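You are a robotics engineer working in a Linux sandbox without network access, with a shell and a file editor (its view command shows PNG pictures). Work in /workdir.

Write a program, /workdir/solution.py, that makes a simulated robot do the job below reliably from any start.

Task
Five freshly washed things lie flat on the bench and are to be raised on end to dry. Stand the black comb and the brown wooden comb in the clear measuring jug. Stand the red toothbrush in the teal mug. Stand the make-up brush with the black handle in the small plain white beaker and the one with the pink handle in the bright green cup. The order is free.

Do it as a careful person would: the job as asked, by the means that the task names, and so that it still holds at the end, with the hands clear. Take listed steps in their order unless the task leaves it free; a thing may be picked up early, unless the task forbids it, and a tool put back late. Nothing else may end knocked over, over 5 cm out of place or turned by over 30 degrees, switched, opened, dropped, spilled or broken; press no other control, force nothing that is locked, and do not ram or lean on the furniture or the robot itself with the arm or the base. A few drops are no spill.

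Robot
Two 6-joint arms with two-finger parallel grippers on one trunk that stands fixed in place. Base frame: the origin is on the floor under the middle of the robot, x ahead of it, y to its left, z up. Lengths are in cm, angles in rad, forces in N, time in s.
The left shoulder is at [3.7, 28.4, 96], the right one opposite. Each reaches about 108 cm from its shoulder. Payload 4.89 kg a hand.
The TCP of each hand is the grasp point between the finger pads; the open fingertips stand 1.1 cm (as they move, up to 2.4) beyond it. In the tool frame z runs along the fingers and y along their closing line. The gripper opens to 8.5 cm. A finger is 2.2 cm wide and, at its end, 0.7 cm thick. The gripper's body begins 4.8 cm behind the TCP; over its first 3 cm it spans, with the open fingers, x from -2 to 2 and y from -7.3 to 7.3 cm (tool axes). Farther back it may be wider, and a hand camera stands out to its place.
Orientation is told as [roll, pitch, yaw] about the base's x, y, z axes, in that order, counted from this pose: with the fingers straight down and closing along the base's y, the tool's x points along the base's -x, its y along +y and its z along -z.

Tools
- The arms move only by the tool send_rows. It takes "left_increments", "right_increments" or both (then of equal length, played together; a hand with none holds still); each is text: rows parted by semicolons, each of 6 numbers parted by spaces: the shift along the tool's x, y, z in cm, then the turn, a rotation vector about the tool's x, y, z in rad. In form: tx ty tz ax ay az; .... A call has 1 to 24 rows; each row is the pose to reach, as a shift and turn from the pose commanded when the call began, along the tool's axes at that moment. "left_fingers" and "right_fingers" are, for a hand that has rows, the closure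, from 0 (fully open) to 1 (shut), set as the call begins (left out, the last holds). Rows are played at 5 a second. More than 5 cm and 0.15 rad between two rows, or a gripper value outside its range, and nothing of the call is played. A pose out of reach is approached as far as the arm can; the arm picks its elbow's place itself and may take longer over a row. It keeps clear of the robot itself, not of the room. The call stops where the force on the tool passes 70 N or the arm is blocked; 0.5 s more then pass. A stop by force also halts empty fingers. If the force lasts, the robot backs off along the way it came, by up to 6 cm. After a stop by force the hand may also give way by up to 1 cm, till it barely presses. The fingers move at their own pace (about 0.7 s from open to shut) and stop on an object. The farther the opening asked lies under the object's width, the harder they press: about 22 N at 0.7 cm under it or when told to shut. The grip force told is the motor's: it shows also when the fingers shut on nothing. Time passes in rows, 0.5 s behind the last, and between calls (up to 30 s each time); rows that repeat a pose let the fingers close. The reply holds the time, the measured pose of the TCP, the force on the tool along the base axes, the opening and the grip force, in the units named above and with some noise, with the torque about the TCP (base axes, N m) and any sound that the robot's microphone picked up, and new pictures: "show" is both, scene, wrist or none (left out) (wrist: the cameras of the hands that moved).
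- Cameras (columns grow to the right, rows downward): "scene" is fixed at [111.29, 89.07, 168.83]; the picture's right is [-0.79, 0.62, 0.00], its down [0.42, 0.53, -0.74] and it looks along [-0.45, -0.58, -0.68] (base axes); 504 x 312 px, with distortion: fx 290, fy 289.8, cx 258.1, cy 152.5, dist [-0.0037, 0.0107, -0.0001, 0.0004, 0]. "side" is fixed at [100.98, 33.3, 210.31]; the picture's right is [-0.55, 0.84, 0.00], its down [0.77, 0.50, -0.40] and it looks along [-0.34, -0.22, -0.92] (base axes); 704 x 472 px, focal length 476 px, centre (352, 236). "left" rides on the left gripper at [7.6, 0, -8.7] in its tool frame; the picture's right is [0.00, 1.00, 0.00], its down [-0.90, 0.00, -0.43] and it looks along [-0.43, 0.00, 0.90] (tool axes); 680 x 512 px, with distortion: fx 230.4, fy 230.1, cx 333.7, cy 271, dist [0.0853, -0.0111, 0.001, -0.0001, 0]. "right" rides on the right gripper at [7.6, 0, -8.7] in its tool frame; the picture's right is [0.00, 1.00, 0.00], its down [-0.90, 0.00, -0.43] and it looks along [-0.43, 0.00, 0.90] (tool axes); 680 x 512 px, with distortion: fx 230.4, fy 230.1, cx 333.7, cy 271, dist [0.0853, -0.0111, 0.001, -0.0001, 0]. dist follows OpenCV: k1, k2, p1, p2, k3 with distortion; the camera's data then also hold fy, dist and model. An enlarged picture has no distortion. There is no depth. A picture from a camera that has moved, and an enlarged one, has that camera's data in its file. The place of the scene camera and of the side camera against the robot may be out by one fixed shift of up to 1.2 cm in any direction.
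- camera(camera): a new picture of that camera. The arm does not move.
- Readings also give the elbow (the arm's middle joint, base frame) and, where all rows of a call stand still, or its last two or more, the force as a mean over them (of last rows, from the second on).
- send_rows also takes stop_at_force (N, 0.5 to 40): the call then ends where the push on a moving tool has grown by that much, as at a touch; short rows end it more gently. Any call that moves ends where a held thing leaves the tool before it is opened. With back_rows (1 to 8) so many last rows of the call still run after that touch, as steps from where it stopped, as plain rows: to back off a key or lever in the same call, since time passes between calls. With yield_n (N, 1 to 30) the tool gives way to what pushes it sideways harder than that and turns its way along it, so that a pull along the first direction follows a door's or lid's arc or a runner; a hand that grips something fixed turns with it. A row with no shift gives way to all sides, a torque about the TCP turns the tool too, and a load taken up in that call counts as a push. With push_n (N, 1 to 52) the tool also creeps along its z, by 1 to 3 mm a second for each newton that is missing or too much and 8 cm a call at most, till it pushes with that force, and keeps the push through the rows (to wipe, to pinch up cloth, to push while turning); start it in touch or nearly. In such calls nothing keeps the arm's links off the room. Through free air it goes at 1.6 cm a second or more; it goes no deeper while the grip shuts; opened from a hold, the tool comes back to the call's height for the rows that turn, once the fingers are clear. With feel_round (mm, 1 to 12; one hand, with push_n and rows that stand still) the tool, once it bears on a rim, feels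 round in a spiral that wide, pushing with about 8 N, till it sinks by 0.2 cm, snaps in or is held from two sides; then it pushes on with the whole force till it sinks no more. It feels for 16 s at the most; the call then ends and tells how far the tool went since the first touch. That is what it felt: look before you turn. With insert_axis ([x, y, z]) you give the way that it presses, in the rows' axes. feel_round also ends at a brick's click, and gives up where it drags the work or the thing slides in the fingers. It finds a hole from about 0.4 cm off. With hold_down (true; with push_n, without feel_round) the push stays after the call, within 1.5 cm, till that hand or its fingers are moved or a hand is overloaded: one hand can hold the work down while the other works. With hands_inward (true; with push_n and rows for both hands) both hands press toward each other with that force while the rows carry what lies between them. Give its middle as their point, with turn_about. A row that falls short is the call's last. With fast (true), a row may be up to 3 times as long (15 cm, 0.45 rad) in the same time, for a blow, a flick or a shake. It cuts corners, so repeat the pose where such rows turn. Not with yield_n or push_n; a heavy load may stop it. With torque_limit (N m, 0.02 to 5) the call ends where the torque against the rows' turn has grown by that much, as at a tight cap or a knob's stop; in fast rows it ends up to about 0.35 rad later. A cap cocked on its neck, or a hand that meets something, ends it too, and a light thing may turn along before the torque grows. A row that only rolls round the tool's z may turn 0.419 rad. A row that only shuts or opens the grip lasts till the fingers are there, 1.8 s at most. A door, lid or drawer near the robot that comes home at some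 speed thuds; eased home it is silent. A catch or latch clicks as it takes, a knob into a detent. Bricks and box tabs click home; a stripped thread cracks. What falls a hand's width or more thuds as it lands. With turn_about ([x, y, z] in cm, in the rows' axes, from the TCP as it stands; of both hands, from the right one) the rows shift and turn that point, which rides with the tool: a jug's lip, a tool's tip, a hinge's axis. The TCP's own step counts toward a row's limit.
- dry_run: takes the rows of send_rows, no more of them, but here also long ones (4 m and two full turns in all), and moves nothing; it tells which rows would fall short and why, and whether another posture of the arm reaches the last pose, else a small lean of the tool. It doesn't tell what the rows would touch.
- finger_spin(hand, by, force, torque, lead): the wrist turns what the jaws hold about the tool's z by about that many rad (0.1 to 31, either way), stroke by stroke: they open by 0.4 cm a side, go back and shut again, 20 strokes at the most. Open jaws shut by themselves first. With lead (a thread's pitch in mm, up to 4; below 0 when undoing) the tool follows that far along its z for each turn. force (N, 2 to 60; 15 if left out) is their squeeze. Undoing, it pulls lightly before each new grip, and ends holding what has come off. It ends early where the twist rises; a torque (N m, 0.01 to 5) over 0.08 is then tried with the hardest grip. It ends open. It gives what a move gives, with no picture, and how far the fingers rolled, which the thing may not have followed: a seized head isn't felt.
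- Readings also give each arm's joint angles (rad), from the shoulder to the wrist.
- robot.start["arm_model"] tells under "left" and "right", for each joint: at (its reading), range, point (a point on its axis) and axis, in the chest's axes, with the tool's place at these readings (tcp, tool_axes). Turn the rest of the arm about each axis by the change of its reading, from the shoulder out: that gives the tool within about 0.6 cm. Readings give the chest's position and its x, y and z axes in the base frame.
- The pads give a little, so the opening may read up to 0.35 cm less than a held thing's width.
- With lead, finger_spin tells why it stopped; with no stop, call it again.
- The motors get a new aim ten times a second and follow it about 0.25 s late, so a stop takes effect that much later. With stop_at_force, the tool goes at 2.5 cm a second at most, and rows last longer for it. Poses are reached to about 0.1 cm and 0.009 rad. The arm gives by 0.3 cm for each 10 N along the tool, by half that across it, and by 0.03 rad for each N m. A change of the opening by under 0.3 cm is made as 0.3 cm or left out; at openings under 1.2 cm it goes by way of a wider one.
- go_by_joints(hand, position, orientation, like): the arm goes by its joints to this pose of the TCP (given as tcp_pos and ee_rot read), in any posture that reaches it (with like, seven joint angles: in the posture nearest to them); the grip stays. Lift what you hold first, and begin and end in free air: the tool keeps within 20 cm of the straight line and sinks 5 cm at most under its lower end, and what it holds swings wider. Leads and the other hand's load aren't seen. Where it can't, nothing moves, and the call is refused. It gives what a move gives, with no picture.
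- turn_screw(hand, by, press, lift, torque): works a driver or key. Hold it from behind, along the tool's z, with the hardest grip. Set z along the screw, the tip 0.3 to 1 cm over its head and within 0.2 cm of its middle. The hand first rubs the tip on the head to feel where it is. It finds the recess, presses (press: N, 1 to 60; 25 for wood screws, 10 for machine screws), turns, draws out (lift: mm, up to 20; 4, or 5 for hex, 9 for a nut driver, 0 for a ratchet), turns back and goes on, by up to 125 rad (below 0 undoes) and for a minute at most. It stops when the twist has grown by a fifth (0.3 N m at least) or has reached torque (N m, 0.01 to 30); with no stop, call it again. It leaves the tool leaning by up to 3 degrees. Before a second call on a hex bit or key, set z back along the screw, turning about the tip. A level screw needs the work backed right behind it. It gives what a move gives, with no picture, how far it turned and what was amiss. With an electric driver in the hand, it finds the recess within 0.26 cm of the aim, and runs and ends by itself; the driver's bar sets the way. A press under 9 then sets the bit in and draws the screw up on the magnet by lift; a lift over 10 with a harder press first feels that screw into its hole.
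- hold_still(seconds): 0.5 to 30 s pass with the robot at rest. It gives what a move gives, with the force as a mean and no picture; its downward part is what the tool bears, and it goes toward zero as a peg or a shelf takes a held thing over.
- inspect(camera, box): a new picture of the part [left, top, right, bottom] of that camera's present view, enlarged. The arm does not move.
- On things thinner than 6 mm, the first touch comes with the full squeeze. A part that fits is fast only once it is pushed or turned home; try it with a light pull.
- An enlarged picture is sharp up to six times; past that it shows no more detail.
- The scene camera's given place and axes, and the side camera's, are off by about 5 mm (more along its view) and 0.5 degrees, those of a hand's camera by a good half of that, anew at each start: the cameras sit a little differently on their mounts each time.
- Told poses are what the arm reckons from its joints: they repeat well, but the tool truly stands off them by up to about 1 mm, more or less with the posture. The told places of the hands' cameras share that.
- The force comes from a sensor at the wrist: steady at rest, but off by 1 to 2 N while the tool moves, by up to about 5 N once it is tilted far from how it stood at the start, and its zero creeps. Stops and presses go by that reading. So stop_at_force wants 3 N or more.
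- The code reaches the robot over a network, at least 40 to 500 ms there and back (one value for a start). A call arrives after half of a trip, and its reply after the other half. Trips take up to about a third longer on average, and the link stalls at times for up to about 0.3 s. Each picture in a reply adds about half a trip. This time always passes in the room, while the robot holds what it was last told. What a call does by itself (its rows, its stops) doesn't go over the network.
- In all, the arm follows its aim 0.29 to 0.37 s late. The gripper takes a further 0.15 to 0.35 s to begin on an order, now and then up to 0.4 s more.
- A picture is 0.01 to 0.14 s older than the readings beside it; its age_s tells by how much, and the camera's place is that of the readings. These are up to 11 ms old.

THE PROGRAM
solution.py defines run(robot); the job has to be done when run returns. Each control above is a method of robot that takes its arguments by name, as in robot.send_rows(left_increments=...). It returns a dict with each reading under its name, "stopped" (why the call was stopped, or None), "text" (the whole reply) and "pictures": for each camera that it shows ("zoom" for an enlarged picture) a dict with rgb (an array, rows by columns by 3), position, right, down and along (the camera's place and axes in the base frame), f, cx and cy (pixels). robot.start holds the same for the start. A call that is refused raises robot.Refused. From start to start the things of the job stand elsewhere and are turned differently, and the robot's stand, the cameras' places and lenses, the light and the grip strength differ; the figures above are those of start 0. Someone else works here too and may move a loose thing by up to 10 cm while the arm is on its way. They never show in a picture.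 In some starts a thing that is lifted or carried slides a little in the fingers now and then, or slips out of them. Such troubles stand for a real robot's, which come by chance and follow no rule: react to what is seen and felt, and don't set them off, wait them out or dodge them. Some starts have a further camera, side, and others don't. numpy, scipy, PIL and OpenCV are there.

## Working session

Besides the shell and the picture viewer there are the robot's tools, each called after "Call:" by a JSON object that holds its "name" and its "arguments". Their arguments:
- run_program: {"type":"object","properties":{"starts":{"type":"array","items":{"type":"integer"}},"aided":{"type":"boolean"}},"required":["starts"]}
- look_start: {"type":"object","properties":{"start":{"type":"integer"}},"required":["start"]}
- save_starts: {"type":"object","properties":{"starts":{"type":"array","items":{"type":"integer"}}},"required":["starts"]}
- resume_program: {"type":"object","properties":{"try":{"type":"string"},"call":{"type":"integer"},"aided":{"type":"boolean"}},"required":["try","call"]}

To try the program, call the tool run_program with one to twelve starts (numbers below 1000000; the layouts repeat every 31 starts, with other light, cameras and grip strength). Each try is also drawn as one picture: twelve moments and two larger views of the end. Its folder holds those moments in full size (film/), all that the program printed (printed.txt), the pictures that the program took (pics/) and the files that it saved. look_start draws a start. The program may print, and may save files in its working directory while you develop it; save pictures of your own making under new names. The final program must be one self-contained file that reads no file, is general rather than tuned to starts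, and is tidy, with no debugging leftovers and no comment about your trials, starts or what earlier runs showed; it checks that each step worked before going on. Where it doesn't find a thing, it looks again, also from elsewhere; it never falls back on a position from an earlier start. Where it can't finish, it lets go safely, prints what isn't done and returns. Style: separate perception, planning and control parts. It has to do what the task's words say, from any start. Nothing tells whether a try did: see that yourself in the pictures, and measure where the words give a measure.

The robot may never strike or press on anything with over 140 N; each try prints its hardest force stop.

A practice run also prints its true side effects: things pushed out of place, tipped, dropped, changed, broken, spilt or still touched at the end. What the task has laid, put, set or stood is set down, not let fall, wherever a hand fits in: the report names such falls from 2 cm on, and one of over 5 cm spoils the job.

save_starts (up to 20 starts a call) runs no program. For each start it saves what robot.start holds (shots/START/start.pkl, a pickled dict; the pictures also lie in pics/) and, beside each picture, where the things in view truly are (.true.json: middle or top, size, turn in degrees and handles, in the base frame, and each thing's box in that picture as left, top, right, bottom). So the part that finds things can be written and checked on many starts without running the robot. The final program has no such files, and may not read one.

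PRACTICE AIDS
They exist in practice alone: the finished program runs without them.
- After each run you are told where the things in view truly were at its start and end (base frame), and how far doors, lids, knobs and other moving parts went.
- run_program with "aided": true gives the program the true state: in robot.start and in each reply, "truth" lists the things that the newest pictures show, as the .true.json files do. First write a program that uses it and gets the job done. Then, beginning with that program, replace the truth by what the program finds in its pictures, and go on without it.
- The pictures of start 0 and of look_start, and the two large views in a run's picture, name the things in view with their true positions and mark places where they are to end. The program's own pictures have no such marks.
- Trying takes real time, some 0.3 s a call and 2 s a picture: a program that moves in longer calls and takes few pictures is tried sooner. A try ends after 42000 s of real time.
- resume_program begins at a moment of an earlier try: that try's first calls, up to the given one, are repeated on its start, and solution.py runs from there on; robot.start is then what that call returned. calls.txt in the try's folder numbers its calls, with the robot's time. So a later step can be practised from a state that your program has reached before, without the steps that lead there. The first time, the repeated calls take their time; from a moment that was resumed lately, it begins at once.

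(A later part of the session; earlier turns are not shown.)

```bash
cd /workdir; cat > tab.py <<'E'
import json,glob,pickle,numpy as np
def truth(s):
    th={}
    for f in sorted(glob.glob(f'shots/{s}/pics/*.true.json')):
        for t in json.load(open(f))['things']:
            if 'centre' in t and 'size' in t:
                n=t['name']
                if n=='comb': n='brown' if t['size'][0]>22 else 'black'
                if n=='make-up brush': n='mbA' if t['yaw']==-86 else 'mbB'
                n={'bench jug':'jug','rinsing beaker':'beaker','tooth mug':'mug','weighing cup':'cup','toothbrush':'tooth'}.get(n,n)
                th[n]=t
    return th
if __name__=='__main__':
  for s in range(40):
    th=truth(s)
    st=pickle.load(open(f'shots/{s}/start.pkl','rb'))
    print(s,' '.join(f"{n}({th[n]['centre'][0]:.0f},{th[n]['centre'][1]:.0f},{th[n]['yaw']:.0f})" if n in th else n+'(-)' for n in ['jug','brown','black','mbA','beaker','cup','mug','tooth']), th['tooth']['foot_top_z'][0] if 'tooth' in th else '', 'side' in st['pictures'], st['pictures']['left']['f'],st['pictures']['left']['rgb'].shape[:2])
E
python3 tab.py
python3 - <<'E'
from PIL import Image
for k in range(2):
    im=Image.new('RGB',(704*2,472*3))
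    for i in range(6):
        im.paste(Image.open(f'/workdir/shots/{k*6+i+1}/pics/000_side.png'),(704*(i%2),472*(i//2)))
    im.save(f'/workdir/m_side{k}.png')
E
```

```text
0 jug(72,23,-173) brown(68,39,-176) black(72,65,72) mbA(86,-6,-86) beaker(64,5,62) cup(65,-22,88) mug(70,-36,-16) tooth(70,-65,176) 86.0 True 230.4 (512, 680)
1 jug(70,16,163) brown(69,41,-60) black(84,50,-92) mbA(91,-11,-86) beaker(79,-4,-144) cup(71,-29,-101) mug(85,-32,-30) tooth(84,-51,64) 86.0 True 230.4 (512, 680)
2 jug(69,17,5) brown(66,57,109) black(80,39,72) mbA(86,-11,-86) beaker(75,-3,-163) cup(74,-13,-4) mug(71,-42,77) tooth(72,-57,-81) 86.0 True 230.4 (512, 680)
3 jug(60,15,174) brown(60,37,-121) black(71,57,88) mbA(81,-11,-86) beaker(57,-1,-166) cup(74,-22,88) mug(77,-40,-24) tooth(72,-58,-174) 86.0 True 230.4 (512, 680)
4 jug(67,13,95) brown(62,46,-107) black(75,45,-90) mbA(86,-6,-86) beaker(77,-12,81) cup(63,-8,150) mug(75,-26,16) tooth(72,-54,-73) 86.0 True 230.4 (512, 680)
5 jug(69,13,-15) brown(69,29,161) black(75,48,61) mbA(86,-16,-86) beaker(62,-4,65) cup(65,-18,-35) mug(62,-35,154) tooth(70,-59,-58) 86.0 True 230.4 (512, 680)
6 jug(70,17,-98) brown(68,44,-86) black(72,64,-149) mbA(86,-6,-86) beaker(78,1,-178) cup(74,-12,69) mug(71,-33,-53) tooth(61,-37,84) 86.0 True 230.4 (512, 680)
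7 jug(70,39,65) brown(56,32,-85) black(63,65,-137) mbA(81,-6,-86) beaker(63,11,-95) cup(63,-8,-53) mug(61,-25,-117) tooth(67,-61,140) 86.0 True 230.4 (512, 680)
8 jug(72,5,97) brown(61,46,94) black(74,49,-104) mbA(86,-6,-86) beaker(63,21,4) cup(68,-13,-36) mug(81,-23,-146) tooth(73,-56,105) 86.0 True 230.4 (512, 680)
9 jug(80,17,-94) brown(72,48,-106) black(80,40,-90) mbA(91,-11,-86) beaker(73,-5,128) cup(84,-17,4) mug(-) tooth(72,-66,106) 86.0 True 230.4 (512, 680)
10 jug(-) brown(56,48,-87) black(66,52,85) mbA(81,-6,-86) beaker(56,21,107) cup(68,-7,-156) mug(57,-26,-14) tooth(70,-45,-119) 86.0 True 230.4 (512, 680)
11 jug(65,15,19) brown(64,34,16) black(70,57,106) mbA(81,-11,-86) beaker(72,0,99) cup(64,-13,-72) mug(65,-34,163) tooth(68,-55,-15) 86.0 True 230.4 (512, 680)
12 jug(60,-4,95) brown(57,28,-84) black(72,40,-104) mbA(81,-16,-86) beaker(-) cup(67,-24,148) mug(59,-46,-145) tooth(71,-61,-68) 86.0 True 230.4 (512, 680)
13 jug(80,14,-96) brown(68,14,95) black(77,49,-31) mbA(91,-16,-86) beaker(79,-2,-108) cup(81,-24,43) mug(69,-45,149) tooth(81,-61,-170) 86.0 True 230.4 (512, 680)
14 jug(74,15,153) brown(69,42,-90) black(79,67,-13) mbA(91,-6,-86) beaker(73,-2,-172) cup(82,-12,-124) mug(78,-32,-49) tooth(81,-48,-42) 86.0 True 230.4 (512, 680)
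15 jug(65,21,-67) brown(55,51,-98) black(71,51,83) mbA(81,-11,-86) beaker(72,-10,3) cup(-) mug(64,-43,11) tooth(76,-63,-66) 86.0 True 230.4 (512, 680)
16 jug(69,12,114) brown(60,38,-86) black(78,36,103) mbA(86,-16,-86) beaker(74,-5,97) cup(-) mug(62,-52,38) tooth(86,-56,177) 86.0 True 230.4 (512, 680)
17 jug(71,14,-149) brown(70,38,-64) black(75,54,177) mbA(86,-11,-86) beaker(73,-3,60) cup(76,-21,-160) mug(64,-31,-45) tooth(77,-63,87) 86.0 True 230.4 (512, 680)
18 jug(69,16,90) brown(59,59,106) black(57,30,104) mbA(81,-11,-86) beaker(56,3,-20) cup(59,-15,9) mug(62,-42,-117) tooth(69,-29,136) 86.0 True 230.4 (512, 680)
19 jug(64,16,171) brown(62,57,-106) black(62,31,167) mbA(81,-11,-86) beaker(60,3,-20) cup(69,-16,130) mug(60,-44,6) tooth(75,-70,111) 86.0 True 230.4 (512, 680)
20 jug(65,17,120) brown(62,52,103) black(68,36,-2) mbA(81,-11,-86) beaker(65,-6,-73) cup(62,-16,-90) mug(74,-18,96) tooth(60,-38,-35) 86.0 True 230.4 (512, 680)
21 jug(69,16,90) brown(57,51,-76) black(68,38,64) mbA(81,-11,-86) beaker(73,-3,-42) cup(70,-17,61) mug(60,-37,-94) tooth(69,-71,120) 86.0 True 230.4 (512, 680)
22 jug(76,22,1) brown(69,55,-75) black(82,41,95) mbA(91,-6,-86) beaker(77,-0,-27) cup(-) mug(-) tooth(82,-32,92) 86.0 True 230.4 (512, 680)
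23 jug(65,8,-51) brown(69,26,14) black(74,40,68) mbA(86,-16,-86) beaker(62,-8,-108) cup(74,-17,-141) mug(64,-43,80) tooth(72,-63,103) 86.0 True 230.4 (512, 680)
24 jug(79,16,90) brown(69,38,-90) black(82,48,118) mbA(91,-11,-86) beaker(66,4,-82) cup(70,-12,39) mug(70,-32,130) tooth(76,-49,20) 86.0 True 230.4 (512, 680)
25 jug(70,20,8) brown(71,52,76) black(80,51,88) mbA(91,-6,-86) beaker(82,-2,48) cup(72,4,-100) mug(79,-43,-20) tooth(84,-62,-87) 86.0 True 230.4 (512, 680)
26 jug(82,15,-96) brown(66,39,-80) black(78,42,62) mbA(91,-11,-86) beaker(79,-2,-17) cup(80,-28,82) mug(84,-15,169) tooth(71,-51,163) 86.0 True 230.4 (512, 680)
27 jug(70,15,93) brown(64,38,-90) black(76,42,126) mbA(86,-11,-86) beaker(64,-4,126) cup(-) mug(68,-26,74) tooth(64,-60,95) 86.0 True 230.4 (512, 680)
28 jug(76,13,-88) brown(71,59,81) black(74,36,-54) mbA(91,-11,-86) beaker(69,-6,102) cup(-) mug(73,-29,-163) tooth(72,-55,-88) 86.0 True 230.4 (512, 680)
29 jug(69,11,90) brown(57,10,94) black(71,56,-136) mbA(81,-16,-86) beaker(75,-13,-99) cup(59,-9,130) mug(57,-44,136) tooth(71,-28,-10) 86.0 True 230.4 (512, 680)
30 jug(66,8,26) brown(65,36,71) black(78,52,-70) mbA(86,-16,-86) beaker(63,-15,27) cup(74,-19,92) mug(66,-42,-128) tooth(66,-62,142) 86.0 True 230.4 (512, 680)
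31 jug(72,23,-173) brown(68,39,-176) black(72,65,72) mbA(86,-6,-86) beaker(64,5,62) cup(65,-22,88) mug(70,-36,-16) tooth(70,-65,176) 86.0 True 230.4 (512, 680)
32 jug(70,16,163) brown(69,41,-60) black(84,50,-92) mbA(91,-11,-86) beaker(79,-4,-144) cup(71,-29,-101) mug(85,-32,-30) tooth(84,-51,64) 86.0 True 230.4 (512, 680)
33 jug(69,17,5) brown(66,57,109) black(80,39,72) mbA(86,-11,-86) beaker(75,-3,-163) cup(74,-13,-4) mug(71,-42,77) tooth(72,-57,-81) 86.0 True 230.4 (512, 680)
34 jug(60,15,174) brown(60,37,-121) black(71,57,88) mbA(81,-11,-86) beaker(57,-1,-166) cup(74,-22,88) mug(77,-40,-24) tooth(72,-58,-174) 86.0 True 230.4 (512, 680)
35 jug(67,13,95) brown(62,46,-107) black(75,45,-90) mbA(86,-6,-86) beaker(77,-12,81) cup(63,-8,150) mug(75,-26,16) tooth(72,-54,-73) 86.0 True 230.4 (512, 680)
36 jug(69,13,-15) brown(69,29,161) black(75,48,61) mbA(86,-16,-86) beaker(62,-4,65) cup(65,-18,-35) mug(62,-35,154) tooth(70,-59,-58) 86.0 True 230.4 (512, 680)
37 jug(70,17,-98) brown(68,44,-86) black(72,64,-149) mbA(86,-6,-86) beaker(78,1,-178) cup(74,-12,69) mug(71,-33,-53) tooth(61,-37,84) 86.0 True 230.4 (512, 680)
38 jug(70,39,65) brown(56,32,-85) black(63,65,-137) mbA(81,-6,-86) beaker(63,11,-95) cup(63,-8,-53) mug(61,-25,-117) tooth(67,-61,140) 86.0 True 230.4 (512, 680)
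39 jug(72,5,97) brown(61,46,94) black(74,49,-104) mbA(86,-6,-86) beaker(63,21,4) cup(68,-13,-36) mug(81,-23,-146) tooth(73,-56,105) 86.0 True 230.4 (512, 680)
```

View /workdir/m_side0.png

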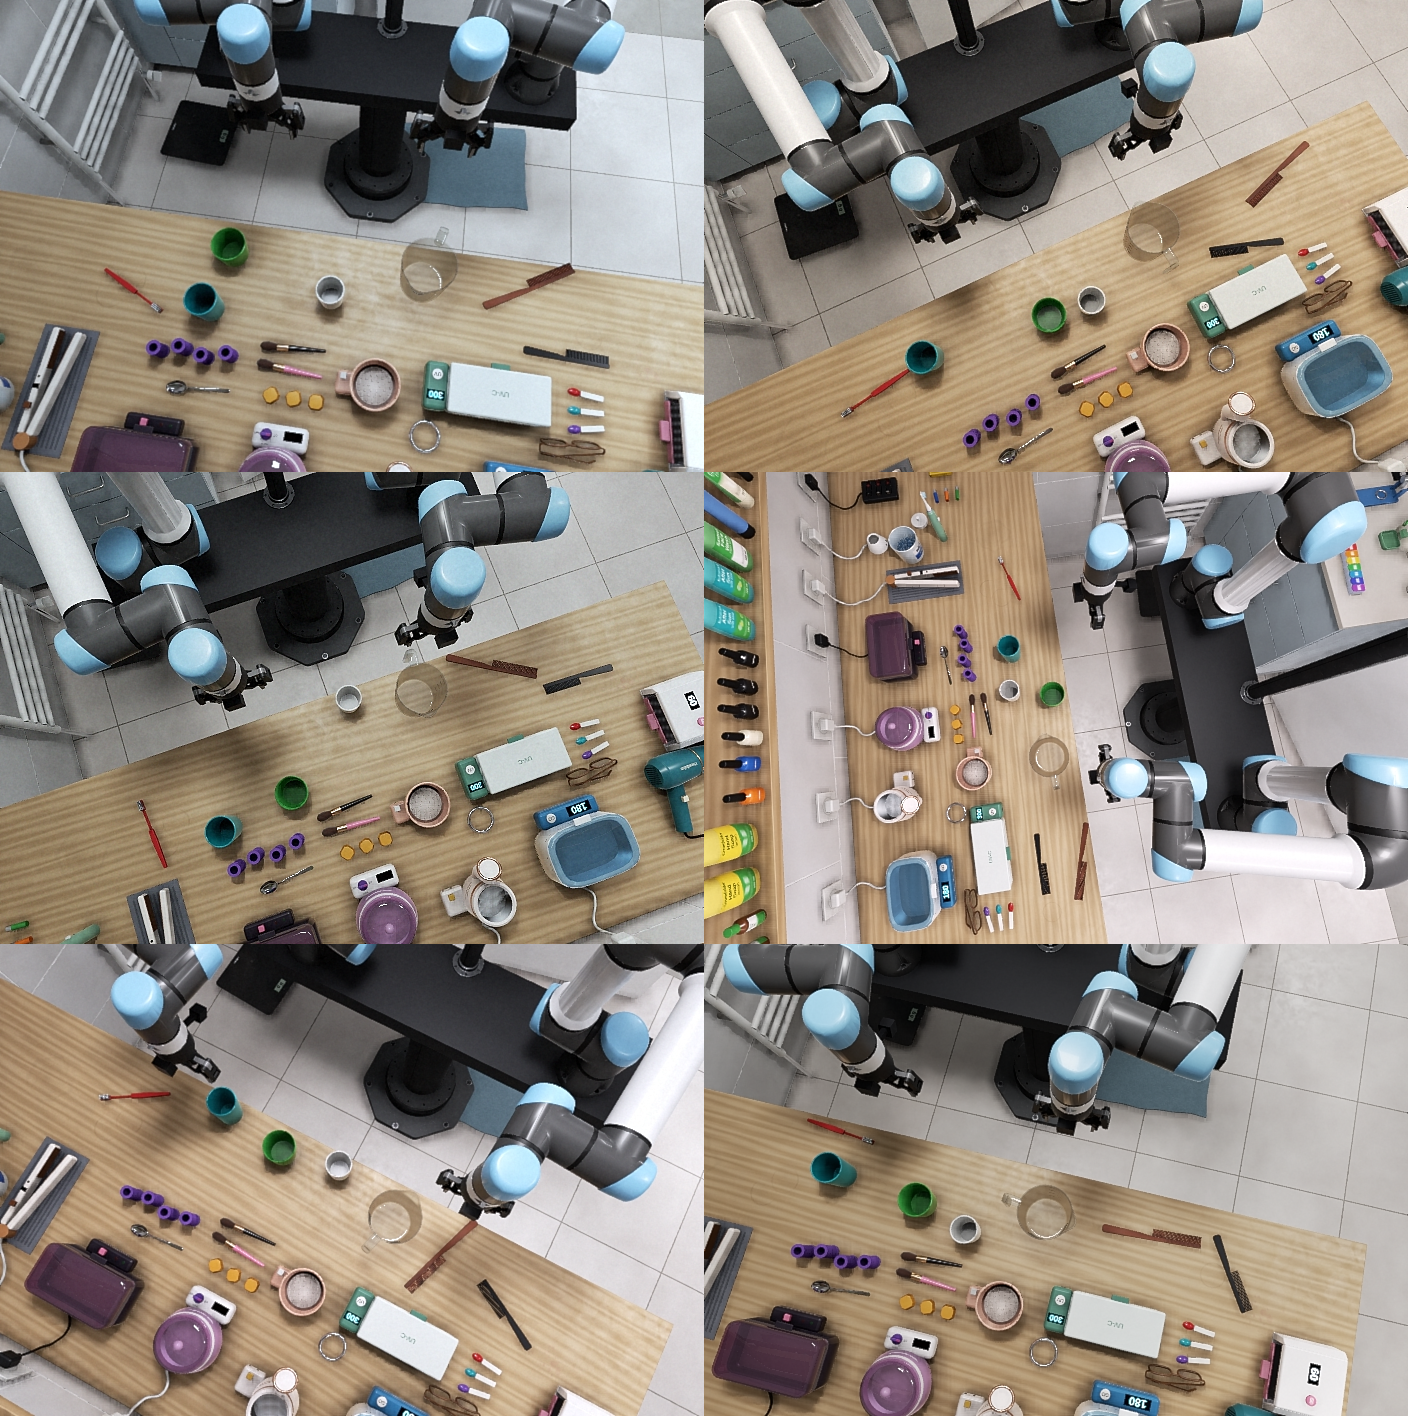

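```bash
cd /workdir; python3 - <<'E'
from PIL import Image
im=Image.new('RGB',(680*2,512*3))
for i,s in enumerate([1,10,13]):
    im.paste(Image.open(f'/workdir/shots/{s}/pics/000_right.png'),(0,512*i))
    im.paste(Image.open(f'/workdir/shots/{s}/pics/000_left.png'),(680,512*i))
im.save(f'/workdir/m_w.png')
im=Image.new('RGB',(504*3,312*4))
for i in range(12):
    im.paste(Image.open(f'/workdir/shots/{i+1}/pics/000_scene.png'),(504*(i%3),312*(i//3)))
im.save(f'/workdir/m_s.png')
E
```

```text
(no output)
```

View /workdir/m_w.png

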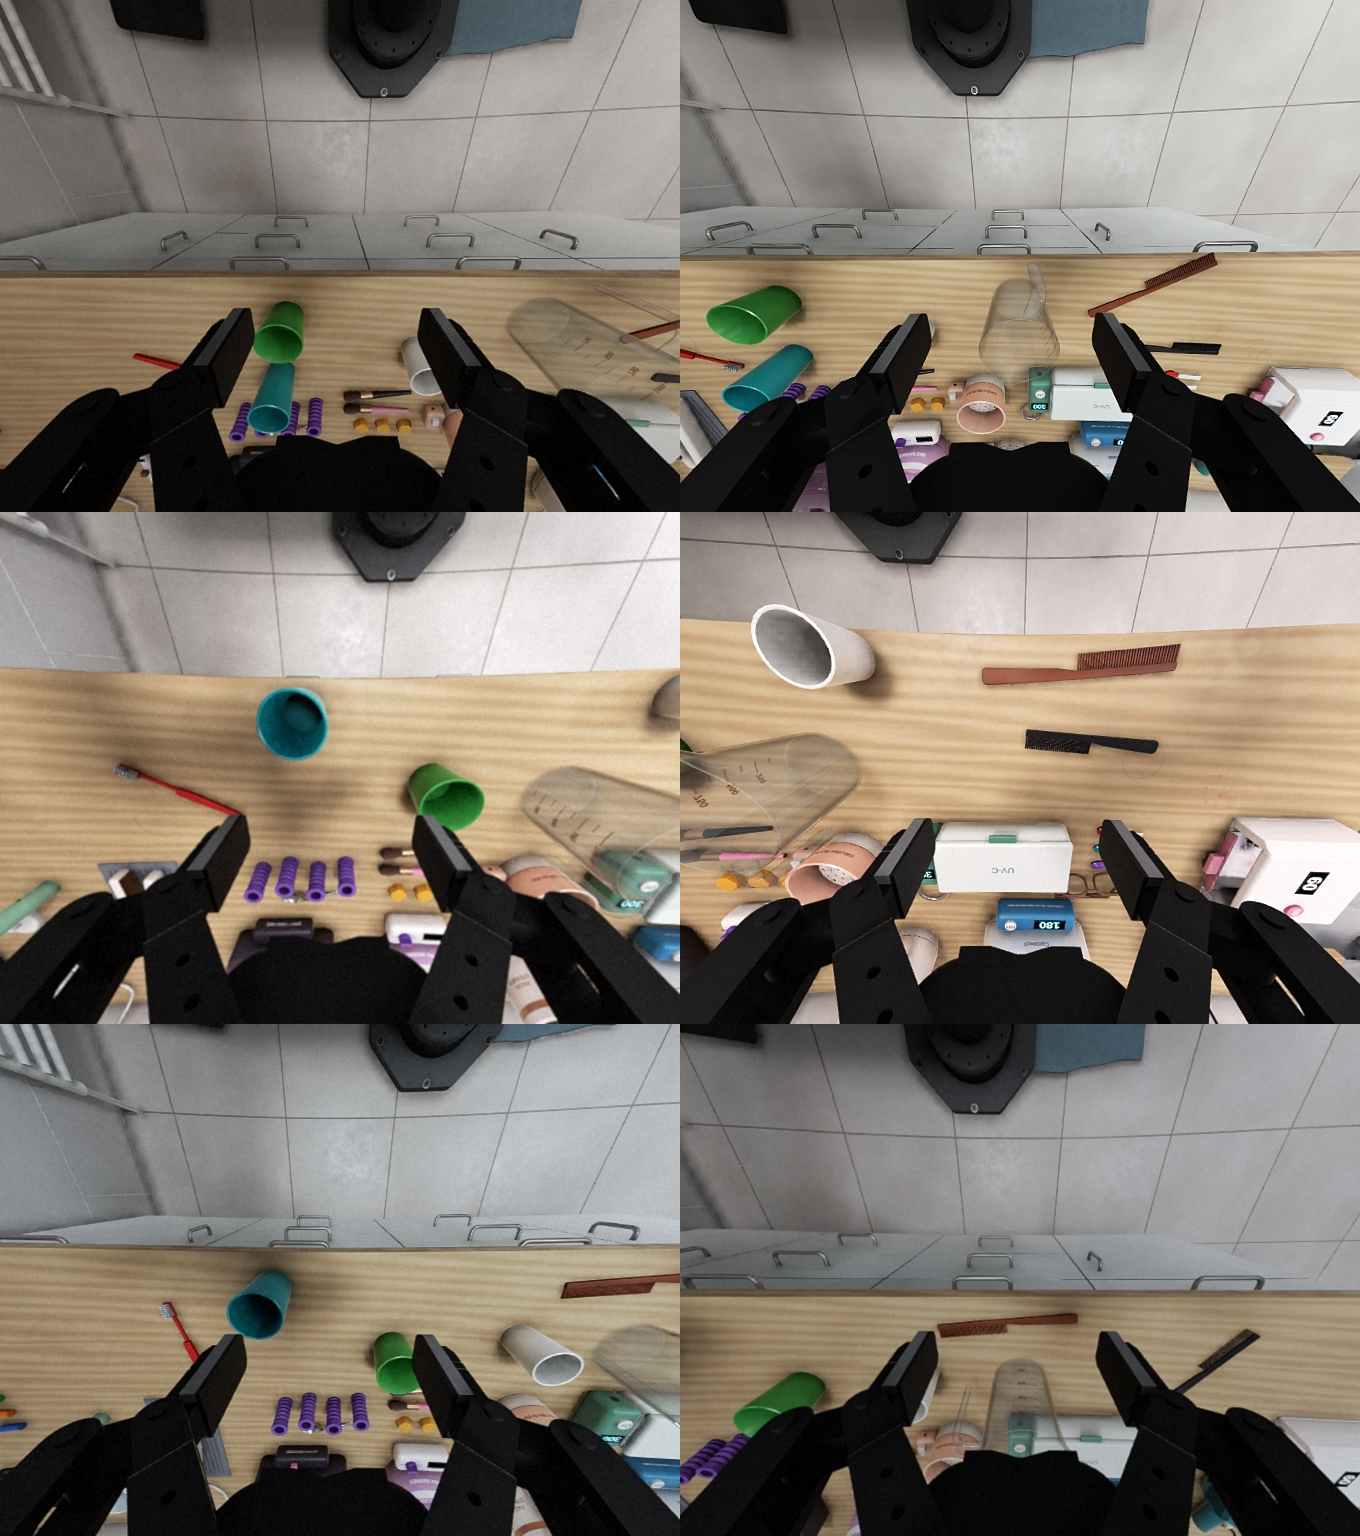

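View /workdir/m_s.png

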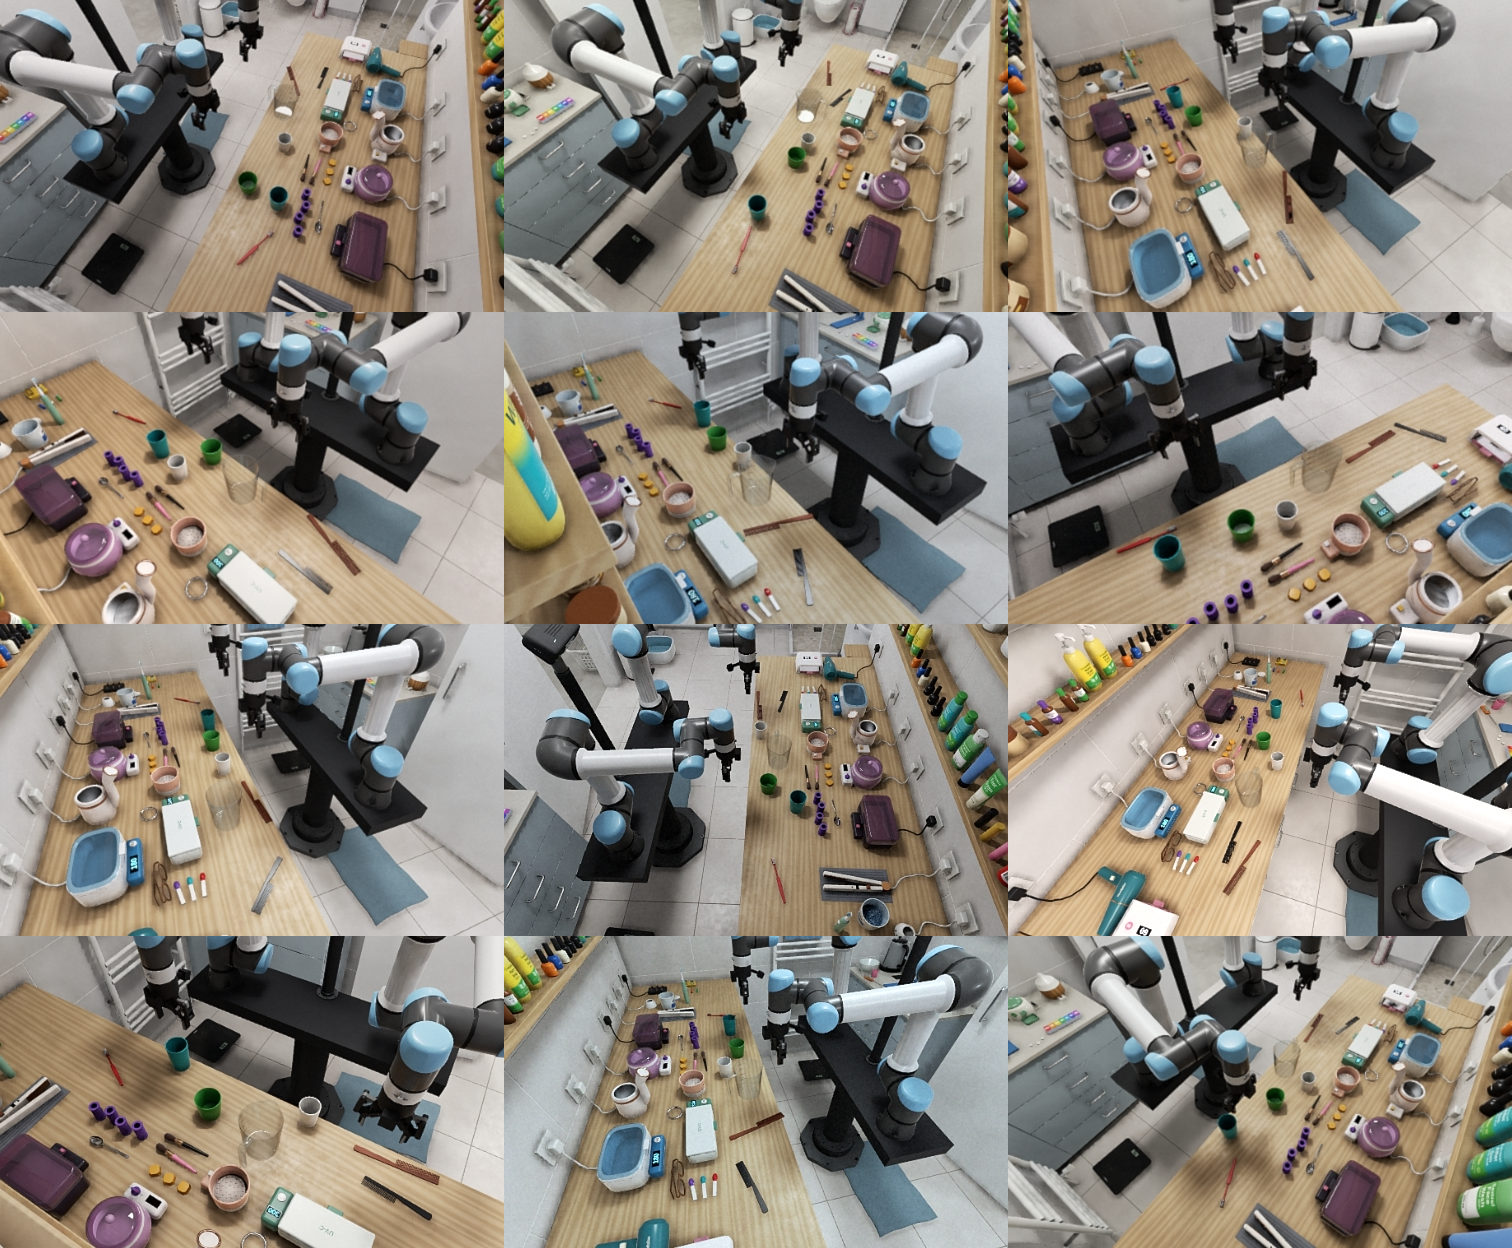

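```bash
cd /workdir; cat > solution.py <<'E'
import numpy as np, pickle, os, sys
from scipy.spatial.transform import Rotation as Rot, Slerp
R0=np.diag([-1.,1,-1])
def pose(r,h): return np.array(r[h+'_tcp_pos']), Rot.from_euler('xyz',r[h+'_ee_rot']).as_matrix()@R0
def run(robot):
    print(os.getcwd(), os.listdir('.'), os.path.exists('/workdir/tab.py'), [a for a in dir(robot) if not a.startswith('_')])
    log=[]
    cur={h:pose(robot.start,h) for h in ('left','right')}
    print(robot.start['truth'])
    def go(show=None,fingers=None,**tg):
        n=1
        for h,(p,e) in tg.items():
            R=Rot.from_euler('xyz',e).as_matrix()@R0
            n=max(n,int(np.linalg.norm(np.array(p)-cur[h][0])/4.5)+1,int(Rot.from_matrix(cur[h][1].T@R).magnitude()/0.14)+1)
        kw={}
        for h,(p,e) in tg.items():
            R=Rot.from_euler('xyz',e).as_matrix()@R0
            d=cur[h][1].T@(np.array(p)-cur[h][0]); w=Rot.from_matrix(cur[h][1].T@R).as_rotvec()
            kw[h+'_increments']=';'.join(' '.join('%.4f'%v for v in np.r_[d,w]*min(1,k/n)) for k in range(1,n+2))
            cur[h]=(np.array(p,float),R)
            if fingers is not None: kw[h+'_fingers']=fingers
        if show: kw['show']=show
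        r=robot.send_rows(**kw); log.append(r); print(tg, r['text']); return r
    def insp(h,box):
        r=robot.inspect(camera=h,box=box); log.append(r); print(r['text'],{k:(v if k!='rgb' else v.shape) for k,v in r['pictures']['zoom'].items()})
    print(robot.dry_run(right_increments='-60 0 0 0 0 0'))
    go('wrist',left=([72,20,120],[0,0,0]),right=([72,-45,120],[0,0,0]))
    go('wrist',left=([72,45,120],[0,0,0]),right=([72,-15,120],[0,0,0]))
    go('wrist',left=([78,65,102],[0,0,0]),right=([86,-6,104],[0,-0.2,0]))
    insp('left',[220,60,450,300]); insp('right',[220,130,450,300])
    go(left=([78,65,112],[0,0,0]),right=([75,-10,114],[0,0,0]))
    go('wrist',left=([72,42,108],[0,0,0]),right=([74,-64,108],[0,0,0]))
    insp('left',[200,40,430,300]); insp('right',[220,60,450,300])
    go('both',left=([50,30,120],[0,-1.2,0]),right=([60,-10,120],[0,0,-1.57]),fingers=0.65)
    go('wrist',left=([66,25,120],[0,0,0]),right=([66,-10,120],[-0.9,0,-0.0]))
    pickle.dump(log,open('log.pkl','wb'))
E
```

```text
(no output)
```

Call:
{"name": "run_program", "arguments": {"starts": [0], "aided": true}}

```text
start 0: the program ran to its end; ended at 25 s after 12 calls; force stops 0; side effects: none; picture: runs/003_start0/film.png
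truly, at the start (base frame, cm): toothbrush middle [69.8, -64.9, 86.7], turned 176.0 degrees; tooth mug top [69.7, -36.4, 86.5], turned -16.0 degrees; comb middle [72.5, 65.1, 86.2], turned 72.0 degrees; bench jug top [73.7, 22.8, 86.4], turned -173.0 degrees; comb middle [67.7, 38.8, 86.2], turned -176.0 degrees; make-up brush middle [86.3, -6.0, 87.0], turned -86.0 degrees; rinse beaker top [63.6, 5.0, 86.5], turned 62.0 degrees; make-up brush middle [91.2, -6.0, 87.0], turned -95.0 degrees; soda cup top [65.4, -22.1, 86.5], turned 88.0 degrees; bench jug middle [72.3, 22.6, 93.2], turned -173.0 degrees; rinsing beaker middle [63.6, 5.0, 90.0], turned 62.0 degrees; weighing cup middle [65.4, -22.1, 89.8], turned 88.0 degrees; tooth mug middle [69.7, -36.4, 91.0], turned -16.0 degrees; ultraviolet steriliser box start button middle [87.8, 25.9, 91.2], slid to -0.0 (shut 0.0, open 0.3); brush washer pad middle [92.0, 13.0, 89.3], turned to 0.0 degrees (shut 0.0, open 360.0); ultraviolet steriliser box lid middle [89.9, 39.0, 91.7], turned to -0.0 degrees (shut 0.0, open 100.0)
truly, at the end (base frame, cm): toothbrush middle [69.8, -64.9, 86.7], turned 176.0 degrees; tooth mug top [69.7, -36.4, 86.5], turned -16.0 degrees; comb middle [72.5, 65.1, 86.2], turned 72.0 degrees; bench jug top [73.7, 22.8, 86.4], turned -173.0 degrees; comb middle [67.7, 38.8, 86.2], turned -176.0 degrees; make-up brush middle [86.3, -6.0, 87.0], turned -86.0 degrees; rinse beaker top [63.6, 5.0, 86.5], turned 62.0 degrees; make-up brush middle [91.2, -6.0, 87.0], turned -95.0 degrees; soda cup top [65.4, -22.1, 86.5], turned 88.0 degrees; bench jug middle [72.3, 22.6, 93.2], turned -173.0 degrees; weighing cup middle [65.4, -22.1, 89.8], turned 88.0 degrees; rinsing beaker middle [63.6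, 5.0, 90.0], turned 62.0 degrees; ultraviolet steriliser box start button middle [87.8, 25.9, 91.2], slid to -0.0 (shut 0.0, open 0.3); tooth mug middle [69.7, -36.4, 91.0], turned -16.0 degrees; heated roller middle [90.0, -19.5, 89.0], turned -90.0 degrees; ultraviolet steriliser box lid middle [89.9, 39.0, 91.7], turned to -0.0 degrees (shut 0.0, open 100.0)
truly, parts that move: ultraviolet steriliser box start button slides from 0 (shut) to 3 (open) mm: -0 at the start, -0 to -0 on the way, -0 at the end; brush washer pad turns from 0 (shut) to 360 (open) degrees: 0 at the start, 0 to 0 on the way, 0 at the end; ultraviolet steriliser box lid turns from 0 (shut) to 100 (open) degrees: -0 at the start, -0 to -0 on the way, -0 at the end; brush washer switch slides from 0 (shut) to 18 (open) mm: 0 at the start, 0 to 0 on the way, 0 at the end; electric toothbrush power button slides from 0 (shut) to 3 (open) mm: -0 at the start, -0 to -0 on the way, -0 at the end
42.1 , 116.72]), 'right': array([-4.e-04,  1.e+00,  1.e-04]), 'down': array([9.024e-01, 4.000e-04, 4.307e-01]), 'along': array([ 4.307e-01,  2.000e-04, -9.024e-01]), 'f': 480.2, 'cx': 376.6, 'cy': 452.7, 'age_s': 0.071, 'rgb': (513, 680, 3)}
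2.24 times; it has an f, cx and cy of its own {'position': array([ 66.39, -63.97, 116.7 ]), 'right': array([1.5e-03, 1.0e+00, 3.0e-04]), 'down': array([ 0.9025, -0.0016,  0.4307]), 'along': array([ 4.307e-01, -4.000e-04, -9.025e-01]), 'f': 516.0, 'cx': 337.1, 'cy': 448.2, 'age_s': 0.086, 'rgb': (513, 680, 3)}
{'left': ([50, 30, 120], [0, -1.2, 0]), 'right': ([60, -10, 120], [0, 0, -1.57])} time: 20.9
left_tcp_pos: [49.93, 30.06, 119.98]
left_ee_rot: [-0.007, -1.201, 0.01]
left_ft_force: [1.1, -4.5, 1.4]
left_ft_torque: [0.27, 0.19, 0.53]
left_grip_width: 2.96
left_grasp_force: 0.0
left_joint angles: [-0.068, -0.48, 0.0, 2.424, 3.143, 1.51, -0.021]
left_elbow: [-13.6, 40.0, 133.7]
right_tcp_pos: [60.0, -9.94, 119.97]
right_ee_rot: [-0.002, 0.0, -1.569]
right_ft_force: [0.5, -0.3, -0.3]
right_ft_torque: [0.04, 0.04, -0.01]
right_grip_width: 2.96
right_grasp_force: 0.0
right_joint angles: [0.319, 0.311, 0.0, 1.063, 1.372, 1.571, 1.89]
right_elbow: [18.08, -37.3, 136.49]
left joints allow a turn about the tool's z of: [2.967, -2.967]
right joints allow a turn about the tool's z of: [1.047, -4.887]
chest position: [0.0, 0.01, 96.01]
chest axes: [[1.0, 0.0001, 0.0], [-0.0001, 1.0, 0.0], [0.0, 0.0, 1.0]]
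{'left': ([66, 25, 120], [0, 0, 0]), 'right': ([66, -10, 120], [-0.9, 0, -0.0])} time: 24.6
left_tcp_pos: [61.01, 26.57, 119.98]
left_ee_rot: [0.002, -0.372, 0.0]
left_ft_force: [0.4, -1.0, 0.4]
left_ft_torque: [0.13, 0.05, 0.04]
left_grip_width: 2.96
left_grasp_force: 0.0
left_joint angles: [0.045, -0.038, 0.0, 1.599, 1.93, 1.59, 0.042]
left_elbow: [4.28, 41.4, 138.51]
right_tcp_pos: [63.56, -10.07, 119.88]
right_ee_rot: [-0.56, -0.183, -0.592]
right_ft_force: [0.8, 1.4, 0.7]
right_ft_torque: [-0.17, 0.07, -0.02]
right_grip_width: 2.96
right_grasp_force: 0.1
right_joint angles: [0.45, 0.892, 0.0, 0.099, 0.562, 1.984, 1.187]
right_elbow: [35.5, -27.0, 122.7]
right hand out of reach, approached as far as the arm can: row 9 (row 9: joint 3 at its end (1 is at the shoulder); short by 0.6 cm and 0.14 rad)
left joints allow a turn about the tool's z of: [2.967, -2.967]
right joints allow a turn about the tool's z of: [1.745, -4.189]
chest position: [0.0, -0.0, 96.01]
chest axes: [[1.0, 0.0, 0.0], [0.0, 1.0, 0.0], [0.0, 0.0, 1.0]]
```

```bash
cd /workdir; ls runs/003_start0 runs/003_start0/pics; head -c 3500 runs/003_start0/printed.txt | cut -c1-900; cat runs/003_start0/calls.txt | cut -c1-150; grep -n -A12 "reach\|dry" runs/003_start0/printed.txt | head -20 | cut -c1-400
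```

```text
runs/003_start0:
calls.txt
film
film.png
log.pkl
pics
printed.txt
solution.py

runs/003_start0/pics:
000_left.json
000_left.png
000_right.json
000_right.png
000_scene.json
000_scene.png
000_side.json
000_side.png
002_left.json
002_left.png
002_right.json
002_right.png
003_left.json
003_left.png
003_right.json
003_right.png
005_left.json
005_left.png
005_right.json
005_right.png
006_zoom.json
006_zoom.png
007_zoom.json
007_zoom.png
010_left.json
010_left.png
010_right.json
010_right.png
011_zoom.json
011_zoom.png
012_zoom.json
012_zoom.png
013_left.json
013_left.png
013_right.json
013_right.png
013_scene.json
013_scene.png
014_left.json
014_left.png
014_right.json
014_right.png
/workdir/runs/003_start0 ['.link', 'solution.py', 'printed.txt', 'pics'] True ['Refused', 'start']
[{'name': 'toothbrush', 'centre': [69.8, -64.9, 86.7], 'size': [18.0, 1.4, 1.5], 'yaw': 176.0, 'tilt': 0, 'foot_top_z': [86.0, 87.5]}, {'name': 'tooth mug', 'top': [69.7, -36.4, 86.5], 'size': [4.0, 4.0], 'yaw': -16.0}, {'name': 'comb', 'centre': [72.5, 65.1, 86.2], 'size': [19.0, 2.8, 0.5], 'yaw': 72.0, 'tilt': 0, 'foot_top_z': [86.0, 86.5]}, {'name': 'bench jug', 'top': [73.7, 22.8, 86.4], 'size': [7.2, 7.2], 'yaw': -173.0}, {'name': 'comb', 'centre': [67.7, 38.8, 86.2], 'size': [24.0, 2.8, 0.5], 'yaw': -176.0, 'tilt': 0, 'foot_top_z': [86.0, 86.5]}, {'name': 'make-up brush', 'centre': [86.3, -6.0, 87.0], 'size': [14.8, 2.2, 2.2], 'yaw': -86.0, 'tilt': 9, 'foot_top_z': [85.7, 88.4]}, {'name': 'rinse beaker', 'top': [63.6, 5.0, 86.5], 'size': [3.6, 3.6], 'yaw': 62.0}, {'name': 'make-up brush', 'centre': [91.2, -6.0, 87.0], 'size': [14.8, 2.2, 2.2], 'yaw': -95.0, 'tilt': 9, 'foot_top_z':
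{'stopped': None, 'text': 'right hand would fall short: row 1 (row 1: joint 3 at its end (1 is at the shoulder); short by 30.7 cm and 0.0 rad; no clear posture reaches the last pose from here)', 'right hand would fall short': 'row 1 (row 1: joint 3 at its end (1 is at the shoulder); short by 30.7 cm and 0.0 rad; no clear posture reaches the last pose from here)', 'truth': [{'name': 'toothbrush', 'centre': [69.8, -64.9, 86.7], 'size': [18.0, 1.4, 1.5], 'yaw': 176.0, 'tilt': 0, 'foot_top_z': [86.0, 87.5]}, {'name': 'tooth mug', 'top': [69.7, -36.4, 86.5], 'size': [4.0, 4.0], 'yaw': -16.0}, {'name': 'comb', 'centre': [72.5, 65.1, 86.2], 'size': [19.0, 2.8, 0.5], 'yaw': 72.0, 'tilt': 0, 'foot_top_z': [86.0, 86.5]}, {'name': 'bench jug', 'top': [73.7, 22.8, 86.4], 'size': [7.2, 7.2], 'yaw': -173.0}, {'name': 'comb', 'centre': [67.7, 38.8, 86.2], 'size': [24.0, 2.8, 0.5], 'yaw': -176.0, 'tilt'
1 0.2 s dry_run
2 3.1 s send_rows
3 5.9 s send_rows
4 8.9 s send_rows
5 9.5 s inspect
6 9.9 s inspect
7 12.0 s send_rows
8 15.7 s send_rows
9 16.3 s inspect
10 16.8 s inspect
11 20.9 s send_rows
12 24.6 s send_rows
3:{'stopped': None, 'text': 'right hand would fall short: row 1 (row 1: joint 3 at its end (1 is at the shoulder); short by 30.7 cm and 0.0 rad; no clear posture reaches the last pose from here)', 'right hand would fall short': 'row 1 (row 1: joint 3 at its end (1 is at the shoulder); short by 30.7 cm and 0.0 rad; no clear posture reaches the last pose from here)', 'truth': [{'name': 'toothbrush',
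4-{'left': ([72, 20, 120], [0, 0, 0]), 'right': ([72, -45, 120], [0, 0, 0])} time: 3.1
5-left_tcp_pos: [71.99, 20.04, 119.99]
6-left_ee_rot: [0.0, 0.0, 0.0]
7-left_ft_force: [-0.4, -0.4, 0.1]
8-left_ft_torque: [0.06, -0.08, 0.0]
9-left_grip_width: 8.5
10-left_grasp_force: 0.0
11-left_joint angles: [0.127, 0.508, 0.0, 0.778, 1.285, 1.571, 0.127]
12-left_elbow: [26.4, 38.71, 133.19]
13-right_tcp_pos: [71.98, -45.0, 119.99]
14-right_ee_rot: [0.0, 0.002, 0.0]
15-right_ft_force: [0.1, 0.3, 0.3]
--
151:right hand out of reach, approached as far as the arm can: row 9 (row 9: joint 3 at its end (1 is at the shoulder); short by 0.6 cm and 0.14 rad)
152-left joints allow a turn about the tool's z of: [2.967, -2.967]
153-right joints allow a turn about the tool's z of: [1.745, -4.189]
154-chest position: [0.0, -0.0, 96.01]
155-chest axes: [[1.0, 0.0, 0.0], [0.0, 1.0, 0.0], [0.0, 0.0, 1.0]]
```

```bash
cd /workdir; cat > mont.py <<'E'
import sys
from PIL import Image
def mont(files,out,cols=2,scale=1.0):
    ims=[Image.open(f).convert('RGB') if isinstance(f,str) else Image.fromarray(f) for f in files]
    w=max(i.width for i in ims);h=max(i.height for i in ims)
    rows=(len(ims)+cols-1)//cols
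    im=Image.new('RGB',(w*cols,h*rows))
    for k,i in enumerate(ims): im.paste(i,(w*(k%cols),h*(k//cols)))
    if scale!=1: im=im.resize((int(im.width*scale),int(im.height*scale)),Image.LANCZOS)
    im.save(out)
if __name__=='__main__': mont(sys.argv[4:],sys.argv[1],int(sys.argv[2]),float(sys.argv[3]))
E
P=runs/003_start0/pics; python3 mont.py m1.png 2 1 $P/002_right.png $P/002_left.png $P/003_right.png $P/003_left.png; python3 mont.py m2.png 2 1 $P/006_zoom.png $P/007_zoom.png $P/011_zoom.png $P/012_zoom.png
```

```text
(no output)
```

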